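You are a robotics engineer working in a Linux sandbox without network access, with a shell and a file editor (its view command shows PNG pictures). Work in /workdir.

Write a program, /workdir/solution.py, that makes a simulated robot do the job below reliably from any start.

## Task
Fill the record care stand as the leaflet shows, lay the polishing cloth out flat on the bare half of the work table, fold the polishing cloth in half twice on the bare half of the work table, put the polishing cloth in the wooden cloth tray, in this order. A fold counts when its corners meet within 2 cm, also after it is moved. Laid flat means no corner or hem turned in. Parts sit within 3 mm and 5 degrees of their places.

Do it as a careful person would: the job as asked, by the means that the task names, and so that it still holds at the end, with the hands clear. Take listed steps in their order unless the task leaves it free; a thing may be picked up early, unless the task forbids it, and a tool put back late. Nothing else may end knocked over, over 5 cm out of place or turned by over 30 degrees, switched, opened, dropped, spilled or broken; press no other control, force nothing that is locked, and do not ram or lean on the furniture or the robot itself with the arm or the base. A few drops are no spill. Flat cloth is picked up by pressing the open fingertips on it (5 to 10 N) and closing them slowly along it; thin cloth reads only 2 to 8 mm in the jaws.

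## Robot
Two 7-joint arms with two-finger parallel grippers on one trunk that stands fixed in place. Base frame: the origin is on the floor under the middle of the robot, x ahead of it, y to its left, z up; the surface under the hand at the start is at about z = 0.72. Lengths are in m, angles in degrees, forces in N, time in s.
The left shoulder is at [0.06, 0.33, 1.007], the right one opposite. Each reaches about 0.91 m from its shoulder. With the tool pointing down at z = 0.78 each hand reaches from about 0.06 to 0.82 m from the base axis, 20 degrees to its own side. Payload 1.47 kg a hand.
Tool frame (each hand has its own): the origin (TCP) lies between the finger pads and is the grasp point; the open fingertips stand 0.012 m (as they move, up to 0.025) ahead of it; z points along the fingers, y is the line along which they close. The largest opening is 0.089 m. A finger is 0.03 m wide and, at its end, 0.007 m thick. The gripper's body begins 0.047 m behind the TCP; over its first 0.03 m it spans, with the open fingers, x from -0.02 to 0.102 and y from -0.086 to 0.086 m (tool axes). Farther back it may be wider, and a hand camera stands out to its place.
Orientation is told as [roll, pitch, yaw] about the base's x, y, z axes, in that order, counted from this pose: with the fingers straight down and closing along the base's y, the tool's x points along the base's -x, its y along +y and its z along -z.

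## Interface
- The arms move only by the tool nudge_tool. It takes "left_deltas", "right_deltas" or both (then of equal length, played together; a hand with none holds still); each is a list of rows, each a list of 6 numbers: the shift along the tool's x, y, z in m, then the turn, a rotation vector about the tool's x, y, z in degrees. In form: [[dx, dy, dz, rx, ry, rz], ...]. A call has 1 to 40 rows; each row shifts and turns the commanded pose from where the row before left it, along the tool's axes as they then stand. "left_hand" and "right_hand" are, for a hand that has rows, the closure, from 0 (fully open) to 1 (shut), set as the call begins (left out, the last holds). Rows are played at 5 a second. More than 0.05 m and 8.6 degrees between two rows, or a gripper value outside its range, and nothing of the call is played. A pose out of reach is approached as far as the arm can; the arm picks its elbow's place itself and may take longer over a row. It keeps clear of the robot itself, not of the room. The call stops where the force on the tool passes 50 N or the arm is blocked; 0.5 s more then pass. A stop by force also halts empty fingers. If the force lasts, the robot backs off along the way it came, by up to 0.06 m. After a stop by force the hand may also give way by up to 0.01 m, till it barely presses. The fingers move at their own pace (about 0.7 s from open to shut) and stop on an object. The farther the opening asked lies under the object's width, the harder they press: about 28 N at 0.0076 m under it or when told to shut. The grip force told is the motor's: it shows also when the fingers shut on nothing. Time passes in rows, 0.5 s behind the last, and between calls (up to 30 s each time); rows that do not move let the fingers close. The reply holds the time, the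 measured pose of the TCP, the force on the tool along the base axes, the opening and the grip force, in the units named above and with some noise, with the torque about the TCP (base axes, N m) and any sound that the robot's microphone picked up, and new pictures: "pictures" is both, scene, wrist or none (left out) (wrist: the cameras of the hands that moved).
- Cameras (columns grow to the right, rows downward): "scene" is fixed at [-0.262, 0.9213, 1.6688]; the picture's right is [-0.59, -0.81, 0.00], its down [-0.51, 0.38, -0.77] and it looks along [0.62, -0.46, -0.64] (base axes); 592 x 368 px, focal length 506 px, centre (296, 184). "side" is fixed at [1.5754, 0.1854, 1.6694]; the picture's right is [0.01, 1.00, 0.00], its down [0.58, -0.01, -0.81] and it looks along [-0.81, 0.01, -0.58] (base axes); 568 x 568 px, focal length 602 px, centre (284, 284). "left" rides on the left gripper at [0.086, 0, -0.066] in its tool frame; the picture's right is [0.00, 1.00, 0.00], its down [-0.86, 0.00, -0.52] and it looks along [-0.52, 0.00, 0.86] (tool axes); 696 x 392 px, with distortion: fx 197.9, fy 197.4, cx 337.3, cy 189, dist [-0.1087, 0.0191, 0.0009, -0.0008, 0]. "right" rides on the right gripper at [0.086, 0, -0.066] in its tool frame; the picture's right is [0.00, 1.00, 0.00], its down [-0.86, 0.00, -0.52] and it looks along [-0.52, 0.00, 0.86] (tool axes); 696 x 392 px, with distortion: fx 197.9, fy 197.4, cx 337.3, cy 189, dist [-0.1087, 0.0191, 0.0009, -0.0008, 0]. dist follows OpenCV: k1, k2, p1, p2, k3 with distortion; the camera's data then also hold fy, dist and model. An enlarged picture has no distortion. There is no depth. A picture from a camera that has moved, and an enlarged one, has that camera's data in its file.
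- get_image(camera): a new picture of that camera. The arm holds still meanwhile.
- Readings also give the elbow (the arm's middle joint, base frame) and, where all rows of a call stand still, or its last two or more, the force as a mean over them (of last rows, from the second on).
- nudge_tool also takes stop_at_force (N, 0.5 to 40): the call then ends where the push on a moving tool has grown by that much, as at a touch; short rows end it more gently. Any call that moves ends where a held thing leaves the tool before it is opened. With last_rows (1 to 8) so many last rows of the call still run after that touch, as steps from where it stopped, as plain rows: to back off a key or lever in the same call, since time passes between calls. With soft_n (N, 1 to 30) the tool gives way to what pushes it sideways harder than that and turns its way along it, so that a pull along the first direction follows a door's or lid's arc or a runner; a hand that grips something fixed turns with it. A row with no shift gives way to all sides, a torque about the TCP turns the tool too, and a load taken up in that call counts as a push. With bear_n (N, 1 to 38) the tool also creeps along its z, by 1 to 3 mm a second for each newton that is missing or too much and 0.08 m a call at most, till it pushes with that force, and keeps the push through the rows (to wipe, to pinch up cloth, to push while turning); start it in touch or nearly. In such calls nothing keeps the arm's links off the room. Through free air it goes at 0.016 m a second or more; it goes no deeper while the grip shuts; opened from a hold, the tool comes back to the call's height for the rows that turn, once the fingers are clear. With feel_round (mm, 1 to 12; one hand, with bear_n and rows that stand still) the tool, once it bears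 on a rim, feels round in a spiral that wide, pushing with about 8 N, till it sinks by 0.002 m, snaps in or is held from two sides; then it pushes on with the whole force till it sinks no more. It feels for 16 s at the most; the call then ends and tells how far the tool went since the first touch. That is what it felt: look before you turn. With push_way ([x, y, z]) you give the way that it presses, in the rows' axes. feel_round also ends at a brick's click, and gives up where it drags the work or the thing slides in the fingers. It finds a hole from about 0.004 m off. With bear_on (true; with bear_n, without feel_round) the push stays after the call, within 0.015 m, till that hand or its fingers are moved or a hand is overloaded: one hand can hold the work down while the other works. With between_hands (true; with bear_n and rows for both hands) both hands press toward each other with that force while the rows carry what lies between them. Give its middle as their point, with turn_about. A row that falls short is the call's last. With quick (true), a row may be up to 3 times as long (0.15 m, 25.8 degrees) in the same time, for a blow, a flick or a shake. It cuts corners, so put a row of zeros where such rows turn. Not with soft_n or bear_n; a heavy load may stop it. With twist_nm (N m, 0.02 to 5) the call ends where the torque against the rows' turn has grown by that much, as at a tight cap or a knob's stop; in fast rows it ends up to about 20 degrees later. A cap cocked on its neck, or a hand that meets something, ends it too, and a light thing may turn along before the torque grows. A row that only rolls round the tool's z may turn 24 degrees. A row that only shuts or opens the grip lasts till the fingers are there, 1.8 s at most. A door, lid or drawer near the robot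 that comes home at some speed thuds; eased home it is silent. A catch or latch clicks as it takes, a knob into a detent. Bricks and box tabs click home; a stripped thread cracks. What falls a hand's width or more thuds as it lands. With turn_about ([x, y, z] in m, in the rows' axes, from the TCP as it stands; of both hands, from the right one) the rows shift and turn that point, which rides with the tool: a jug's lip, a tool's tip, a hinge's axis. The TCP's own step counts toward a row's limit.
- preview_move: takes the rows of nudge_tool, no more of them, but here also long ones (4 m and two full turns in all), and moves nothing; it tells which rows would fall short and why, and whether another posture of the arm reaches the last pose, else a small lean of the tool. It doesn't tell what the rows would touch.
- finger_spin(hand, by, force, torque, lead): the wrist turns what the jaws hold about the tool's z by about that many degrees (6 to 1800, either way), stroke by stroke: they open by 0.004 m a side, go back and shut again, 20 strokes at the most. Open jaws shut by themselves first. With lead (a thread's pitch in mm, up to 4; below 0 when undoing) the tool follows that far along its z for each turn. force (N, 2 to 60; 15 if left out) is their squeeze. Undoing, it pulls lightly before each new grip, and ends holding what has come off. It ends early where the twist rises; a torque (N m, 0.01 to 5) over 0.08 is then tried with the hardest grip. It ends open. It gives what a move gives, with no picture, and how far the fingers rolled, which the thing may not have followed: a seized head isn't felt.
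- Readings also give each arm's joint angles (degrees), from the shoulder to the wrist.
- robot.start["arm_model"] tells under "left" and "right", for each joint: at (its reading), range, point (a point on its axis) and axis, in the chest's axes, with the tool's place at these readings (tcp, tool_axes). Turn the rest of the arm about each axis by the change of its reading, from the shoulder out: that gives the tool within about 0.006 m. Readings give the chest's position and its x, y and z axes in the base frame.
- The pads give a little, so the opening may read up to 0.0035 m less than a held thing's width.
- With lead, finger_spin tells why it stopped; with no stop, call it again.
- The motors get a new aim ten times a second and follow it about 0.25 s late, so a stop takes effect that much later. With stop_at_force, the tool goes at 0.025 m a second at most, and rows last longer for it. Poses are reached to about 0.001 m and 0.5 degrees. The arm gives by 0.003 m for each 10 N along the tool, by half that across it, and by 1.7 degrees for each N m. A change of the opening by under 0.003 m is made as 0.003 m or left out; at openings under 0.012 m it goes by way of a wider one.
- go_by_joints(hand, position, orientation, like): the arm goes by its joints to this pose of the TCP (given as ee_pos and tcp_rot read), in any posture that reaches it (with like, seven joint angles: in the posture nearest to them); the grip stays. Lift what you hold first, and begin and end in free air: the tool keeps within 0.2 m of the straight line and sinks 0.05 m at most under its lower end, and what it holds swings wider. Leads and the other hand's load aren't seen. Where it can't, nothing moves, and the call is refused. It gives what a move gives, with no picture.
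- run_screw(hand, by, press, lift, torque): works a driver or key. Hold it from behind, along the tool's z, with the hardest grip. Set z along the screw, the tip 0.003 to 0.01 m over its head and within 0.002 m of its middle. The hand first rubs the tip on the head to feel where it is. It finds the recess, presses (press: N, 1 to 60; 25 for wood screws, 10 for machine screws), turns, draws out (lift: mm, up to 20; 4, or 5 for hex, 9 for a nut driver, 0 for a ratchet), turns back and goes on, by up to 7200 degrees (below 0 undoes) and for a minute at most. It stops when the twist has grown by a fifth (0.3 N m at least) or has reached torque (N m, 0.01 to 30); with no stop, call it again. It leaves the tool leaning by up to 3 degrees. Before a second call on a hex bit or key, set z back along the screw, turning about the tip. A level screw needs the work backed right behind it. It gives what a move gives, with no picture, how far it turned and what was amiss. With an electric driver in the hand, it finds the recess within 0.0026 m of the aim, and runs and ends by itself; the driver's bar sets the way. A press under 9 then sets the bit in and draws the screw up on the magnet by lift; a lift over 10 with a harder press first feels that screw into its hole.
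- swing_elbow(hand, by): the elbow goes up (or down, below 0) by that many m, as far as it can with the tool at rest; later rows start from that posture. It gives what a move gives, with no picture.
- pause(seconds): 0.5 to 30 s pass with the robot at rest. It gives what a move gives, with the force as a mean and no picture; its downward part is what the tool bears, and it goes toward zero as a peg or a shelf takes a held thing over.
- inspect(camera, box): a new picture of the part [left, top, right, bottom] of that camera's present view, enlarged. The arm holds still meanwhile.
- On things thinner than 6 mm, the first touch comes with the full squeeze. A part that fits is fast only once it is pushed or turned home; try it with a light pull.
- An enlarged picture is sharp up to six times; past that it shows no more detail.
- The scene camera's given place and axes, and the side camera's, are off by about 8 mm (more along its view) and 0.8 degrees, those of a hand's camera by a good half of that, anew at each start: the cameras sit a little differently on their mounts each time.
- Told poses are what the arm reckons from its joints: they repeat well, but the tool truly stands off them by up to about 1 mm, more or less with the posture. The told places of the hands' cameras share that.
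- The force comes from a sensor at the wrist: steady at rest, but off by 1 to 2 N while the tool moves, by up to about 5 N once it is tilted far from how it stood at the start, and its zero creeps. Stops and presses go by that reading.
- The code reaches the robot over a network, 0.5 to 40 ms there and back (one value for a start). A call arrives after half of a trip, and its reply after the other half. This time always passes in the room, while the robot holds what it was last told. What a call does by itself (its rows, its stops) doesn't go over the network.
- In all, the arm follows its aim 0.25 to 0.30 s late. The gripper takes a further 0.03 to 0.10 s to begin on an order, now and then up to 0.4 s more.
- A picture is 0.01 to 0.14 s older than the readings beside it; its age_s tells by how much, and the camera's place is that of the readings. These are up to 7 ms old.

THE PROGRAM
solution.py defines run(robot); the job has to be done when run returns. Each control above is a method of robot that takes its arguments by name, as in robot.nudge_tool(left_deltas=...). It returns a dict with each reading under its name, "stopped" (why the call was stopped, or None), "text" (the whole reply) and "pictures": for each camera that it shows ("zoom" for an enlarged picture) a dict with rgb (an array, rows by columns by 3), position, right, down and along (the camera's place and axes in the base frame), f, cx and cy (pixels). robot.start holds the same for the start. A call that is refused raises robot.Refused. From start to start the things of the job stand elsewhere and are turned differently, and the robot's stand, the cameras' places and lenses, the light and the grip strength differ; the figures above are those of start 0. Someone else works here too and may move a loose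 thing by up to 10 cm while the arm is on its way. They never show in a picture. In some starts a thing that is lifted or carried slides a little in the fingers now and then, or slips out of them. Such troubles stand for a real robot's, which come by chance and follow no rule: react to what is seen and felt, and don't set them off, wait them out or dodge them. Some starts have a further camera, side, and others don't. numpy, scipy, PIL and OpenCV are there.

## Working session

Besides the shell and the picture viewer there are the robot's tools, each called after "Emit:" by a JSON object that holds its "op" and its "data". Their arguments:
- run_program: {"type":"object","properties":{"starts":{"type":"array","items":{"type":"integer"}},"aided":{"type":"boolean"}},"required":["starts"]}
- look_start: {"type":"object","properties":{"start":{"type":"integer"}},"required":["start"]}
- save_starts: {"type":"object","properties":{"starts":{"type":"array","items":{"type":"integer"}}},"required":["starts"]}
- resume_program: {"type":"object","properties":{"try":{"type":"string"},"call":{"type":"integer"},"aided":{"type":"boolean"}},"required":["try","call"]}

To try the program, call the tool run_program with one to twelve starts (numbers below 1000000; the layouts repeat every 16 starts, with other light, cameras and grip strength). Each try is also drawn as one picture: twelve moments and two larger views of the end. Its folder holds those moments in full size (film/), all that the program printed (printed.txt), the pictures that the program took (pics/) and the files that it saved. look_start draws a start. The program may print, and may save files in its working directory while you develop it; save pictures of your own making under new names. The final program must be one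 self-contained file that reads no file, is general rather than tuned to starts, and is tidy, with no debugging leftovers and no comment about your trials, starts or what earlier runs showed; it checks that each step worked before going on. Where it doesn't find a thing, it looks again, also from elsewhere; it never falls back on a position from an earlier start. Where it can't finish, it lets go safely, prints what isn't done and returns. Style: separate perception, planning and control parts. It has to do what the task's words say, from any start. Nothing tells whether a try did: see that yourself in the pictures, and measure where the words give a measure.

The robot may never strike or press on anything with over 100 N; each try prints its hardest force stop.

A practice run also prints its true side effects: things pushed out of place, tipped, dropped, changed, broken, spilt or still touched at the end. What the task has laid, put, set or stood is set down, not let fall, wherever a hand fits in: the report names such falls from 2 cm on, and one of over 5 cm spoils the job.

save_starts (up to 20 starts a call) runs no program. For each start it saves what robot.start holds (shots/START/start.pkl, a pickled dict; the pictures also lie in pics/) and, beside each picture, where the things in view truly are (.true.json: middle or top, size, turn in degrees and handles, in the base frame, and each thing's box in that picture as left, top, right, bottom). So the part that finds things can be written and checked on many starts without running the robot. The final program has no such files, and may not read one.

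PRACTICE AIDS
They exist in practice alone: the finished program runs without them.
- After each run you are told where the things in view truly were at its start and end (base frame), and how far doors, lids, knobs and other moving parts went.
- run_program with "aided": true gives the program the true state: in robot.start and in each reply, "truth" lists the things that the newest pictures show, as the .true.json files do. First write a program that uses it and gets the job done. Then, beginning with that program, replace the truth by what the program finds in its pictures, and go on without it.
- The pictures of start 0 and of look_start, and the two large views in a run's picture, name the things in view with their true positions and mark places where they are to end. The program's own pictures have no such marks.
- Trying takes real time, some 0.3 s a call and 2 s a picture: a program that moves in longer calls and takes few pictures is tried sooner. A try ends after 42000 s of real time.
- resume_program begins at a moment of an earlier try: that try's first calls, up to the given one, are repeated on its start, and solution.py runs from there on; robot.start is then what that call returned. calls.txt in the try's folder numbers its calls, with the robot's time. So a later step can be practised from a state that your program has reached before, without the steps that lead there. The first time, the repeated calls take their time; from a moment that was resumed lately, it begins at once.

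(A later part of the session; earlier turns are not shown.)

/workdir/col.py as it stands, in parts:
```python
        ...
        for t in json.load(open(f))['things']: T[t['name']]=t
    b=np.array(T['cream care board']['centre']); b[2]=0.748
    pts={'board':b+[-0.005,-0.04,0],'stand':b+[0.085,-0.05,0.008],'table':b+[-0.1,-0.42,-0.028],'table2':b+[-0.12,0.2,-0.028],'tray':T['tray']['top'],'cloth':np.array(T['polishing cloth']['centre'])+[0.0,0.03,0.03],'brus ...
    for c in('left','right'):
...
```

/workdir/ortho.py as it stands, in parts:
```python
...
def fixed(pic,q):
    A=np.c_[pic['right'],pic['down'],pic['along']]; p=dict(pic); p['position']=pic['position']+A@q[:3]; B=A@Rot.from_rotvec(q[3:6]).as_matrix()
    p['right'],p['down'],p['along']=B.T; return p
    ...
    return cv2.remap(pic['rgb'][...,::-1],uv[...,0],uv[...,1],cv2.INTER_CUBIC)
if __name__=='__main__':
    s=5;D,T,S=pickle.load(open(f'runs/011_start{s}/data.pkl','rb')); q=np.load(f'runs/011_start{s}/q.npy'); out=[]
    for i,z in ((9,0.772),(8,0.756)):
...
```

View /workdir/v/a.png

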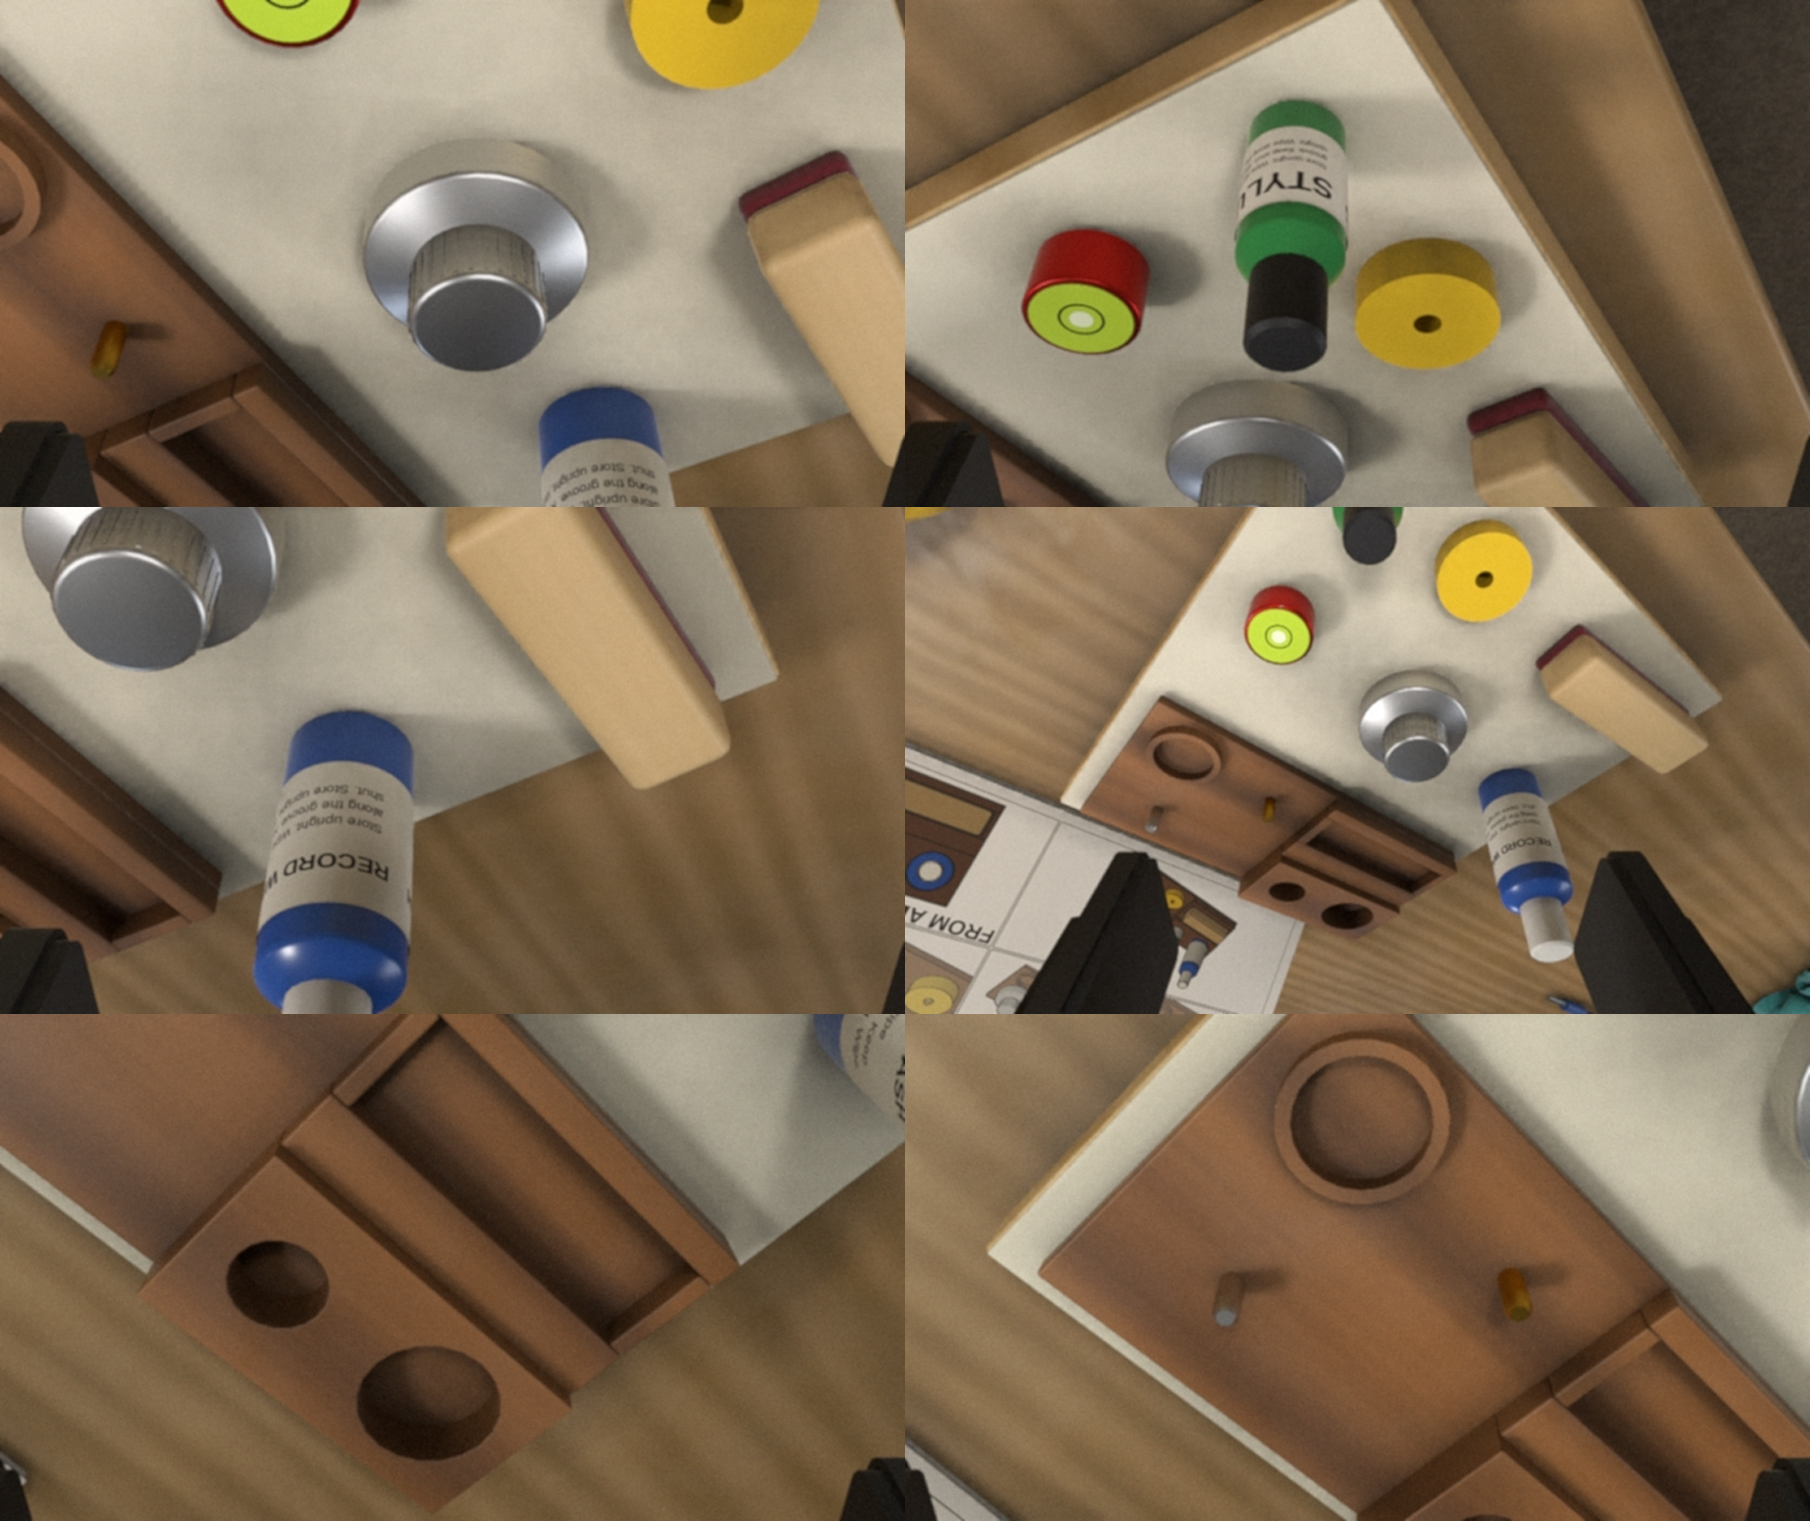

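```bash
mkdir -p /workdir/src && cd /workdir/src && cat > b_geometry.py <<'EOF'
# ======================================================================================
# Geometry
# ======================================================================================

UP = np.array([0.0, 0.0, 1.0])
FINGERS_DOWN = np.diag([-1.0, 1.0, -1.0])


def turned(vector):
    """Rotation matrix of a rotation vector in radians."""
    return cv2.Rodrigues(np.asarray(vector, float))[0]


def about_up(degrees):
    return turned(UP * np.radians(degrees))


def tool_axes(roll=0.0, pitch=0.0, yaw=0.0):
    """The tool's axes (columns, base frame) for an orientation as the robot tells it."""
    return Rotation.from_euler("xyz", [roll, pitch, yaw], degrees=True).as_matrix() @ FINGERS_DOWN


def heading(vector):
    return float(np.degrees(np.arctan2(vector[1], vector[0])))


def wrapped(degrees, period=360.0):
    return (degrees + period / 2) % period - period / 2


def unit(vector):
    vector = np.asarray(vector, float)
    return vector / np.maximum(np.linalg.norm(vector, axis=-1, keepdims=True), 1e-12)


def at_height(point, z):
    return np.array([point[0], point[1], z], float)


def apart(a, b):
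    """Level distance between two points."""
    return float(np.hypot(a[0] - b[0], a[1] - b[1]))


class Shape:
    """A rigid thing in its own frame, with z up from its foot. All sizes are given in mm.

    cylinders (x, y, radius, z0, z1) and boxes (x0, x1, y0, y1, z0, z1) are its bulk. The outlines of the
    cylinders, the circles in rims (x, y, radius, z) and the level rectangles in frames (x0, x1, y0, y1, z)
    are the edges that a camera sees."""

    def __init__(self, cylinders=(), boxes=(), rims=(), frames=()):
        self.cylinders = np.array(cylinders, float).reshape(-1, 5) / 1000
        self.boxes = np.array(boxes, float).reshape(-1, 6) / 1000
        self.rims = np.array(rims, float).reshape(-1, 4) / 1000
        self.frames = np.array(frames, float).reshape(-1, 5) / 1000
        self.height = max([*self.cylinders[:, 4], *self.boxes[:, 5]])

    def edges(self, eye):
        """Points on the edges as seen from eye, and the edges' directions there."""
        points, ways = [], []
        for x, y, radius, z in self.rims:
            angle = np.linspace(0, 2 * np.pi, 36 if radius > 0.005 else 12, endpoint=False)
            ring = np.c_[np.cos(angle), np.sin(angle), np.zeros(len(angle))]
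            points.append([x, y, z] + radius * ring)
            ways.append(np.cross(UP, ring))
        for x, y, radius, z0, z1 in self.cylinders:
            towards = np.arctan2(eye[1] - y, eye[0] - x)
            spread = np.arccos(min(radius / max(apart(eye, (x, y)), 1e-6), 1.0))
            heights = np.linspace(z0, z1, 14 if z1 - z0 > 0.04 else 7)[1:-1]
            for angle in (towards - spread, towards + spread):
                points.append(np.c_[np.tile([x + radius * np.cos(angle), y + radius * np.sin(angle)], (len(heights), 1)), heights])
                ways.append(np.tile(UP, (len(heights), 1)))
        for x0, x1, y0, y1, z in self.frames:
            corners = np.array([[x0, y0, z], [x1, y0, z], [x1, y1, z], [x0, y1, z]])
            for a, b in zip(corners, np.roll(corners, -1, axis=0)):
                share = np.linspace(0.12, 0.88, 20 if apart(a, b) > 0.04 else 8)[:, None]
                points.append(a + share * (b - a))
                ways.append(np.tile(unit(b - a), (len(share), 1)))
        return np.vstack(points), np.vstack(ways)

    def distance(self, points):
        """Distance of each point from the bulk, below zero inside it."""
        gaps = []
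        for x, y, radius, z0, z1 in self.cylinders:
            gaps.append(np.c_[np.hypot(points[:, 0] - x, points[:, 1] - y) - radius,
                              np.maximum(z0 - points[:, 2], points[:, 2] - z1)])
        for box in self.boxes:
            gaps.append(np.maximum(box[0::2] - points, points - box[1::2]))
        return np.min([np.linalg.norm(np.maximum(g, 0), axis=1) + np.minimum(g.max(axis=1), 0) for g in gaps], axis=0)

    def hides(self, points, eye, margin):
        """Whether the bulk, grown by margin, lies between each point and the eye."""
        ray = eye - points
        ray = np.where(np.abs(ray) < 1e-9, 1e-9, ray)
        hidden = np.zeros(len(points), bool)
        for x, y, radius, z0, z1 in self.cylinders:
            ends = (np.array([[z0 - margin], [z1 + margin]]) - points[:, 2]) / ray[:, 2]
            first, last = np.maximum(ends.min(axis=0), 0), np.minimum(ends.max(axis=0), 1)
            offset = points[:, :2] - [x, y]
            nearest = np.clip(-(offset * ray[:, :2]).sum(axis=1) / (ray[:, :2] ** 2).sum(axis=1), first, last)
            hidden |= (first < last) & (np.linalg.norm(offset + nearest[:, None] * ray[:, :2], axis=1) < radius + margin)
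        for box in self.boxes:
            low, high = (box[0::2] - margin - points) / ray, (box[1::2] + margin - points) / ray
            hidden |= np.maximum(np.minimum(low, high).max(axis=1), 0) < np.minimum(np.maximum(low, high).min(axis=1), 1)
        return hidden


class Body:
    """A shape at a place: at is its foot, axes are its own axes as columns."""

    def __init__(self, shape, at, axes=None):
        self.shape = shape
        self.at = np.array(at, float)
        self.axes = np.eye(3) if axes is None else np.array(axes, float)

    @property
    def yaw(self):
        return heading(self.axes[:, 0])

    @property
    def tilt(self):
        return float(np.degrees(np.arccos(np.clip(self.axes[2, 2], -1, 1))))

    def world(self, points):
        return self.at + np.asarray(points) @ self.axes.T

    def local(self, points):
        return (np.asarray(points) - self.at) @ self.axes

    def moved(self, change):
        """The body shifted by change[:3] and turned about its middle by change[3:], both in base axes."""
        middle = self.axes[:, 2] * self.shape.height / 2
        turn = turned(change[3:])
        return Body(self.shape, self.at + change[:3] + middle - turn @ middle, turn @ self.axes)

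    def distance(self, points):
        return self.shape.distance(self.local(points))

    def hides(self, points, eye, margin):
        return self.shape.hides(self.local(points), self.local(eye), margin)


def finger_places(gap):
    """Tool z of the fingertips at an opening: the fingers swing on links and reach farther as they shut."""
    swing = gap / 2 - 0.009
    return float(np.sqrt(0.055 ** 2 - swing ** 2) - 0.030)


def finger_shape(gap):
    """The two fingers in the tool's frame, as steps that widen from the tips to the knuckles."""
    tip, half = 1000 * finger_places(gap), 500 * gap
    boxes = []
    for low, high, wide, thick in ((0, 10, 16, 10), (10, 24, 16, 17), (24, 40, 16, 25), (40, 75, 11, 36)):
        boxes += [(-wide, wide, half, half + thick, tip - high, tip - low),
                  (-wide, wide, -half - thick, -half, tip - high, tip - low)]
    return Shape(boxes=boxes)
EOF
cat > c_edges.py <<'EOF'
# ======================================================================================
# Perception: cameras and the fit of known shapes to the edges in pictures
# ======================================================================================

class View:
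    """An undistorted picture with its camera. mount is how far that camera sits off its told place."""

    def __init__(self, picture, mount, screens=()):
        self.rgb = np.asarray(picture["rgb"], np.float32)
        self.tones = cv2.GaussianBlur(np.log(self.rgb + 25.0), (0, 0), 0.8)
        self.focal = float(picture["f"])
        self.centre = np.array([picture["cx"], picture["cy"]], float) - 0.5
        self.told_eye = np.array(picture["position"], float)
        self.told_axes = np.c_[picture["right"], picture["down"], picture["along"]].astype(float)
        self.mount = mount
        self.screens = list(screens)

    def camera(self, mount=None):
        mount = self.mount if mount is None else mount
        return self.told_eye + self.told_axes @ mount[:3], self.told_axes @ turned(mount[3:])

    @property
    def eye(self):
        return self.camera()[0]

    def project(self, points, mount=None):
        eye, axes = self.camera(mount)
        seen = (np.asarray(points) - eye) @ axes
        return self.centre + self.focal * seen[..., :2] / np.maximum(seen[..., 2:], 1e-3)

    def on_plane(self, pixels, z):
        eye, axes = self.camera()
        pixels = np.atleast_2d(pixels)
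        rays = np.c_[(pixels - self.centre) / self.focal, np.ones(len(pixels))] @ axes.T
        return eye + rays * ((z - eye[2]) / np.minimum(rays[:, 2], -1e-3))[:, None]

    def shows(self, points, others=(), border=4):
        """Whether each point is in the picture and not behind the fingers or one of the other bodies."""
        pixels = self.project(points)
        visible = ((pixels > border) & (pixels < np.array(self.rgb.shape[1::-1]) - 1 - border)).all(axis=1)
        for screen in self.screens:
            visible &= ~screen.hides(points, self.eye, 0.001)
        for body in others:
            visible &= ~body.hides(points, self.eye, -0.0007)
        return visible


def sample(image, pixels):
    """The image's values at an array of pixel places (rows, columns, 2)."""
    pixels = np.asarray(pixels, np.float32)
    return cv2.remap(image, pixels[..., 0], pixels[..., 1], cv2.INTER_LINEAR, borderMode=cv2.BORDER_REPLICATE)


class EdgeMatches:
    """The visible edge points of a body in a view, each with the picture edge found next to it."""

    def __init__(self, view, body, others, search):
        points, ways = body.shape.edges(body.local(view.eye))
        visible = view.shows(body.world(points), [body, *others])
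        self.view, self.index = view, np.flatnonzero(visible)
        self.points, ways = points[visible], ways[visible]
        pixels = view.project(body.world(self.points))
        along = unit(view.project(body.world(self.points + 1e-4 * ways)) - pixels)
        self.normals = np.c_[-along[:, 1], along[:, 0]]
        self.found, self.weights = pixels, np.zeros(len(pixels))
        if len(pixels) == 0:
            return
        scale = view.focal / np.linalg.norm(body.world(self.points) - view.eye, axis=1)
        reach = np.maximum(search * scale, 2.0)
        steps = np.arange(-np.ceil(reach.max()) - 1, np.ceil(reach.max()) + 1.1, 0.5)
        across = pixels[:, None] + steps[None, :, None] * self.normals[:, None]
        profile = sum(sample(view.tones, across + side * along[:, None]) for side in (-1.5, 0, 1.5)) / 3
        slope = np.linalg.norm(profile[:, 2:] - profile[:, :-2], axis=2)
        inner, steps = slope[:, 1:-1], steps[2:-2]
        peak = (inner >= slope[:, :-2]) & (inner > slope[:, 2:]) & (np.abs(steps) <= reach[:, None])
        merit = peak * np.sqrt(np.minimum(inner, 0.25)) * np.exp(-0.5 * (steps / reach[:, None]) ** 2)
        best, rows = merit.argmax(axis=1), np.arange(len(pixels))
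        before, top, after = (slope[rows, best + k] for k in range(3))
        offset = steps[best] + 0.25 * (before - after) / np.minimum(before - 2 * top + after, -1e-9)
        self.weights = (merit[rows, best] > 0) * np.clip((top - 0.015) / 0.06, 0, 1)
        self.found = pixels + np.where(self.weights > 0, offset, 0)[:, None] * self.normals

    def misses(self, body, mount=None):
        """How many pixels each edge point lies off its picture edge."""
        return ((self.view.project(body.world(self.points), mount) - self.found) * self.normals).sum(axis=1)


def solve(residuals, spread, scale):
    """Robust least squares. spread is how far each unknown is expected to move (zero holds it),
    and residuals(change) gives misses and their weights; misses far beyond scale count for little."""
    free = np.flatnonzero(spread)
    change = np.zeros(len(spread))
    base, weights = residuals(change)
    nudges = 1e-3 * np.diag(spread)[free]
    jacobian = np.array([(residuals(nudge)[0] - base) / 1e-3 for nudge in nudges]).T
    steps = np.zeros(len(free))
    for soften in (8, 4, 2, 1, 1, 1):
        trust = weights / (1 + ((base + jacobian @ steps) / (soften * scale)) ** 2)
        steps = -np.linalg.solve(jacobian.T @ (trust[:, None] * jacobian) + 4 * np.eye(len(free)), jacobian.T @ (trust * base))
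    change[free] = steps * spread[free]
    return change
EOF
cd /workdir && cat > dims.py <<'EOF'
import numpy as np, cv2, pickle, sys
from scipy.spatial.transform import Rotation
exec(open('src/b_geometry.py').read()); exec(open('src/c_edges.py').read())
np.set_printoptions(precision=2,suppress=True,linewidth=170)
d0=dict(bx=148.5,by=118.5, pz=6, px=55,py=108, bw_x=28,bw_y=80,bw_r=19,vw_x=28,vw_y=28,vw_r=12.5,blk=24,bl_x0=2,bl_x1=55,bl_y0=5,bl_y1=108,
 tx0=-46,tx1=-16,ty0=10,ty1=102,tz=16, sp_x=23,sp_y=-72,sp_r=3,sp_z=20,bp_x=-28,bp_y=-24,bp_r=3,bp_z=20,rg_x=-31,rg_y=-80,rg_i=16,rg_o=20,rg_z=12,
 b_r=18,b_z=72,b_cr=10,b_cz=83,b_top=105,b_l0=17,b_l1=60, v_r=11.5,v_z=40,v_cr=7.5,v_cz=47,v_top=64,v_l0=9,v_l1=35,
 w_r=28,w_z=14,w_kr=15,w_kz=20,w_top=36, a_r=19,a_z=13,a_h=3.7, l_r=15,l_z=17.5,l_i=13.5,l_c=5.5, r_x=14,r_y=45,r_v=6,r_tx=12,r_ty=43,r_z=30,r_vx=13.5,r_vy=44.5)
def shapes(d):
    g=type('D',(),d)
    return {
 'cream care board':Shape(boxes=[(-150,150,-120,120,0,28)],frames=[(-g.bx,g.bx,-g.by,g.by,28)]),
 'record care stand':Shape(boxes=[(-55,55,-108,108,0,g.pz),(g.bl_x0,g.bl_x1,g.bl_y0,g.bl_y1,0,g.blk),(-55,1,5,108,0,g.tz)],
   cylinders=[(g.sp_x,g.sp_y,g.sp_r,g.pz+2,g.sp_z),(g.bp_x,g.bp_y,g.bp_r,g.pz+2,g.bp_z)],
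   rims=[(g.bw_x,g.bw_y,g.bw_r,g.blk),(g.vw_x,g.vw_y,g.vw_r,g.blk),(g.rg_x,g.rg_y,g.rg_i,g.rg_z),(g.rg_x,g.rg_y,g.rg_o,g.rg_z),(g.sp_x,g.sp_y,g.sp_r*.8,g.sp_z),(g.bp_x,g.bp_y,g.bp_r*.8,g.bp_z)],
   frames=[(-g.px,g.px,-g.py,g.py,g.pz),(g.bl_x0,g.bl_x1,g.bl_y0,g.bl_y1,g.blk),(g.tx0,g.tx1,g.ty0,g.ty1,g.tz)]),
 'record wash bottle':Shape(cylinders=[(0,0,g.b_r,0,g.b_z),(0,0,g.b_cr,g.b_cz,g.b_top)],rims=[(0,0,g.b_r,0.5),(0,0,g.b_r,g.b_l0),(0,0,g.b_r,g.b_l1),(0,0,g.b_cr,g.b_cz),(0,0,g.b_cr,g.b_top-1)]),
 'stylus fluid vial':Shape(cylinders=[(0,0,g.v_r,0,g.v_z),(0,0,g.v_cr,g.v_cz,g.v_top)],rims=[(0,0,g.v_r,0.5),(0,0,g.v_r,g.v_l0),(0,0,g.v_r,g.v_l1),(0,0,g.v_cr,g.v_cz),(0,0,g.v_cr,g.v_top-1)]),
 'record weight':Shape(cylinders=[(0,0,g.w_r,0,g.w_z),(0,0,g.w_kr,g.w_kz,g.w_top)],rims=[(0,0,g.w_r,g.w_z),(0,0,g.w_kr,g.w_kz),(0,0,g.w_kr,g.w_top-1)]),
 'single adaptor':Shape(cylinders=[(0,0,g.a_r,0,g.a_z)],rims=[(0,0,g.a_r,0),(0,0,g.a_r,g.a_z),(0,0,g.a_h,g.a_z)]),
 'bubble level':Shape(cylinders=[(0,0,g.l_r,0,g.l_z)],rims=[(0,0,g.l_r,0.5),(0,0,g.l_i,g.l_z),(0,0,g.l_c,g.l_z)]),
 'velvet record brush':Shape(boxes=[(-g.r_x,g.r_x,-g.r_y,g.r_y,0,20),(-g.r_tx,g.r_tx,-g.r_ty,g.r_ty,20,g.r_z)],frames=[(-g.r_vx,g.r_vx,-g.r_vy,g.r_vy,0.5),(-g.r_x,g.r_x,-g.r_y,g.r_y,g.r_v),(-g.r_tx,g.r_tx,-g.r_ty,g.r_ty,g.r_z-1)]),
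 }
def load(s):
    D,T,S=pickle.load(open(f'runs/011_start{s}/data.pkl','rb')); q=np.load(f'runs/011_start{s}/q.npy')[:6].copy()
    views=[View(z,q,[Body(finger_shape(0.089),p,R)]) for z,p,R in D]
    return views,q,{t['name']:t for t in T}
def bodies(d,T):
    return {n:Body(sh,[*T[n]['centre'][:2],T[n]['foot_top_z'][0]],about_up(T[n]['yaw']+90)) for n,sh in shapes(d).items()}
def draw(view,bs,k=2):
    im=cv2.resize(view.rgb[...,::-1].astype(np.uint8),None,fx=k,fy=k,interpolation=cv2.INTER_CUBIC)
    for b in bs:
        m=EdgeMatches(view,b,[o for o in bs if o is not b],0.001)
        for u,w in zip(view.project(b.world(m.points)),m.weights): cv2.circle(im,tuple(int(x) for x in np.round((u+.5)*k-.5)),1,(0,255,0) if w>.3 else (255,0,255),-1)
    return im
if __name__=='__main__':
    import os,json
    d=dict(d0)
    if os.path.exists('dims.json'): d.update(json.load(open('dims.json')))
    R={s:load(s) for s in (0,3,5,10)}
    keys=[k for k in d if k not in('b_z','v_z','r_z')]
    for it,search in enumerate([.004,.003,.003,.002,.002,.0015,.001,.001]):
        M=[]
        for j,(s,(views,q,T)) in enumerate(R.items()):
            B=bodies(d,T)
            for v in views:
                for n,b in B.items():
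                    m=EdgeMatches(v,b,[o for o in B.values() if o is not b],search)
                    if len(m.points): M.append((j,s,n,m))
        def res(c):
            dd=dict(d); dd.update({k:d[k]+x for k,x in zip(keys,c[24:])}); B={s:bodies(dd,R[s][2]) for s in R}; out=[]
            for j,s,n,m in M:
                b=B[s][n]; m.points=b.shape.edges(b.local(m.view.eye))[0][m.index]; out.append(m.misses(b,R[s][1]+c[6*j:6*j+6]))
            return np.concatenate(out),np.concatenate([m.weights for *_,m in M])
        sp=np.r_[np.tile([.004]*3+[.008]*3,4),np.full(len(keys),0. if it<2 else 1.5)]
        c=solve(res,sp,0.7)
        r,w=res(c)
        for j,s in enumerate(R): R[s][1][:]+=c[6*j:6*j+6]
        d.update({k:d[k]+x for k,x in zip(keys,c[24:])})
        print(it,'median miss',np.median(np.abs(r[w>.3])).round(3),len(r))
    print({k:round(float(x),2) for k,x in d.items()}); json.dump(d,open('dims.json','w'))
    for s in R: print(s,R[s][1]*1000); np.save(f'runs/011_start{s}/q.npy',R[s][1])
    views,q,T=R[5]; B=list(bodies(d,T).values())
    ims=[draw(views[i],B,1.3) for i in (6,7,10,11,12,5)]
    cv2.imwrite('v/a.png',np.vstack([np.hstack(ims[i:i+2]) for i in (0,2,4)]))
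EOF
time python dims.py
```

```text
0 median miss 0.976 32704
1 median miss 0.935 32660
2 median miss 0.567 32661Traceback (most recent call last):
  File "/workdir/dims.py", line 57, in <module>
    r,w=res(c)
        ~~~^^^
  File "/workdir/dims.py", line 53, in res
    b=B[s][n]; m.points=b.shape.edges(b.local(m.view.eye))[0][m.index]; out.append(m.misses(b,R[s][1]+c[6*j:6*j+6]))
                        ~~~~~~~~~~~~~~~~~~~~~~~~~~~~~~~~~~~~~^^^^^^^^^
IndexError: index 94 is out of bounds for axis 0 with size 94

real	0m25.975s
user	0m26.202s
sys	0m0.460s
```

View /workdir/v/a.png

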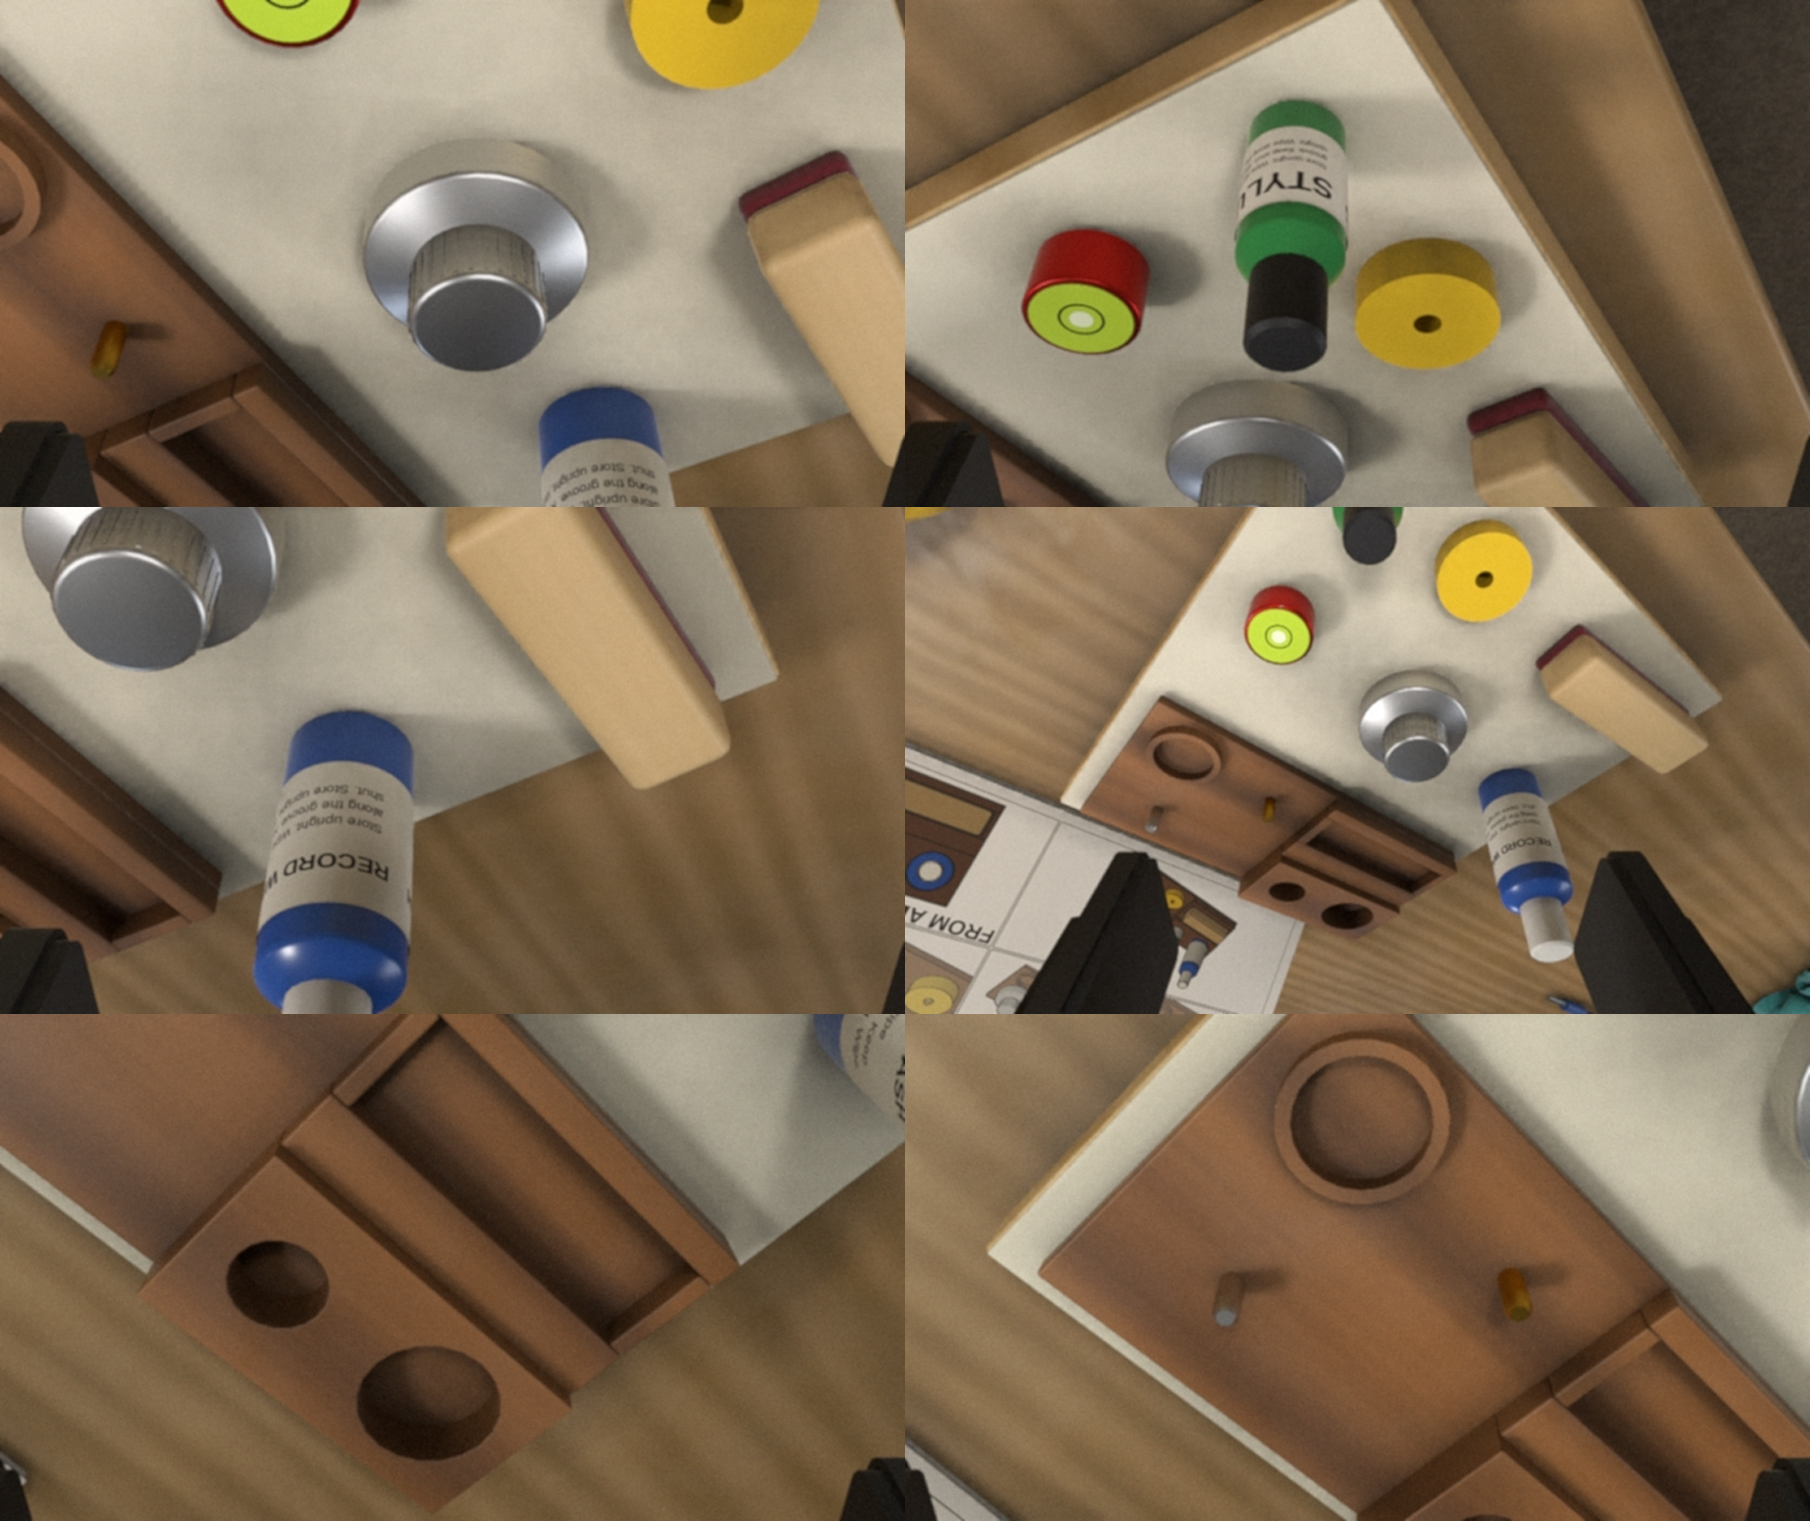

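```bash
cd /workdir && sed -i 's/36 if radius > 0.005 else 12/36 if radius > 0.0043 else 12/; s/14 if z1 - z0 > 0.04 else 7/14 if z1 - z0 > 0.03 else 7/' src/b_geometry.py && python - <<'EOF'
s=open('dims.py').read()
s=s.replace("        print(it,'median","""        if it>=1:
            for s,(views,q,T) in R.items():
                B=bodies(d,T)
                for v in views:
                    ms=[(b,EdgeMatches(v,b,[o for o in B.values() if o is not b],search)) for b in B.values()]; ms=[x for x in ms if len(x[1].points)]
                    v.off=getattr(v,'off',np.zeros(3))
                    cc=solve(lambda c:(np.concatenate([m.misses(b,q+np.r_[c,0,0,0]) for b,m in ms]),np.concatenate([m.weights for b,m in ms])),np.full(3,.001),0.7)
                    v.told_eye+=v.told_axes@cc; v.off+=v.told_axes@cc
                mean=np.mean([v.off for v in views],0)
                if it==7: print(s,mean*1000,(np.array([v.off for v in views])*1000).std(0))
        print(it,'median""")
open('dims.py','w').write(s)
EOF
time python dims.py
```

```text
0 median miss 0.977 32957
1 median miss 0.935 32911
2 median miss 0.394 32924
3 median miss 0.319 32195
4 median miss 0.313 32455
5 median miss 0.309 32840
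6 median miss 0.305 32988
0 [-0.07  0.13 -0.13] [0.5  0.4  0.49]
3 [-0.03  0.15 -0.18] [0.22 0.24 0.31]
5 [-0.05  0.1  -0.06] [0.18 0.23 0.22]
10 [ 0.06  0.25 -0.11] [0.28 0.15 0.25]
7 median miss 0.303 33014
{'bx': 149.2, 'by': 119.35, 'pz': 7.2, 'px': 54.93, 'py': 108.44, 'bw_x': 28.08, 'bw_y': 80.1, 'bw_r': 18.81, 'vw_x': 28.12, 'vw_y': 28.13, 'vw_r': 12.37, 'blk': 23.53, 'bl_x0': 2.08, 'bl_x1': 55.07, 'bl_y0': 5.09, 'bl_y1': 108.08, 'tx0': -46.12, 'tx1': -15.82, 'ty0': 10.41, 'ty1': 102.65, 'tz': 17.29, 'sp_x': 22.06, 'sp_y': -71.89, 'sp_r': 2.95, 'sp_z': 23.73, 'bp_x': -27.85, 'bp_y': -23.65, 'bp_r': 3.17, 'bp_z': 23.07, 'rg_x': -31.9, 'rg_y': -80.79, 'rg_i': 15.79, 'rg_o': 19.45, 'rg_z': 13.74, 'b_r': 17.84, 'b_z': 72.0, 'b_cr': 10.13, 'b_cz': 80.95, 'b_top': 104.91, 'b_l0': 20.03, 'b_l1': 55.38, 'v_r': 11.44, 'v_z': 40.0, 'v_cr': 7.86, 'v_cz': 46.06, 'v_top': 63.67, 'v_l0': 10.24, 'v_l1': 34.87, 'w_r': 27.26, 'w_z': 14.02, 'w_kr': 15.56, 'w_kz': 17.35, 'w_top': 36.05, 'a_r': 18.84, 'a_z': 12.58, 'a_h': 3.44, 'l_r': 14.59, 'l_z': 17.98, 'l_i': 13.12, 'l_c': 4.76, 'r_x': 13.32, 'r_y': 44.24, 'r_v': 0.95, 'r_tx': 13.03, 'r_ty': 45.07, 'r_z': 30.0, 'r_vx': 13.19, 'r_vy': 43.92}
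0 [ 1.14 -3.34 -6.92 -0.46 -2.62  0.12]
3 [-3.82  3.95 -4.95 -3.39 -1.49  1.18]
5 [ 1.9  -4.8   3.5  -1.78  5.36  5.59]
10 [ 1.61  1.96 -2.57 -2.73  2.96 -1.94]
real	1m9.996s
user	1m10.970s
sys	0m0.523s
```

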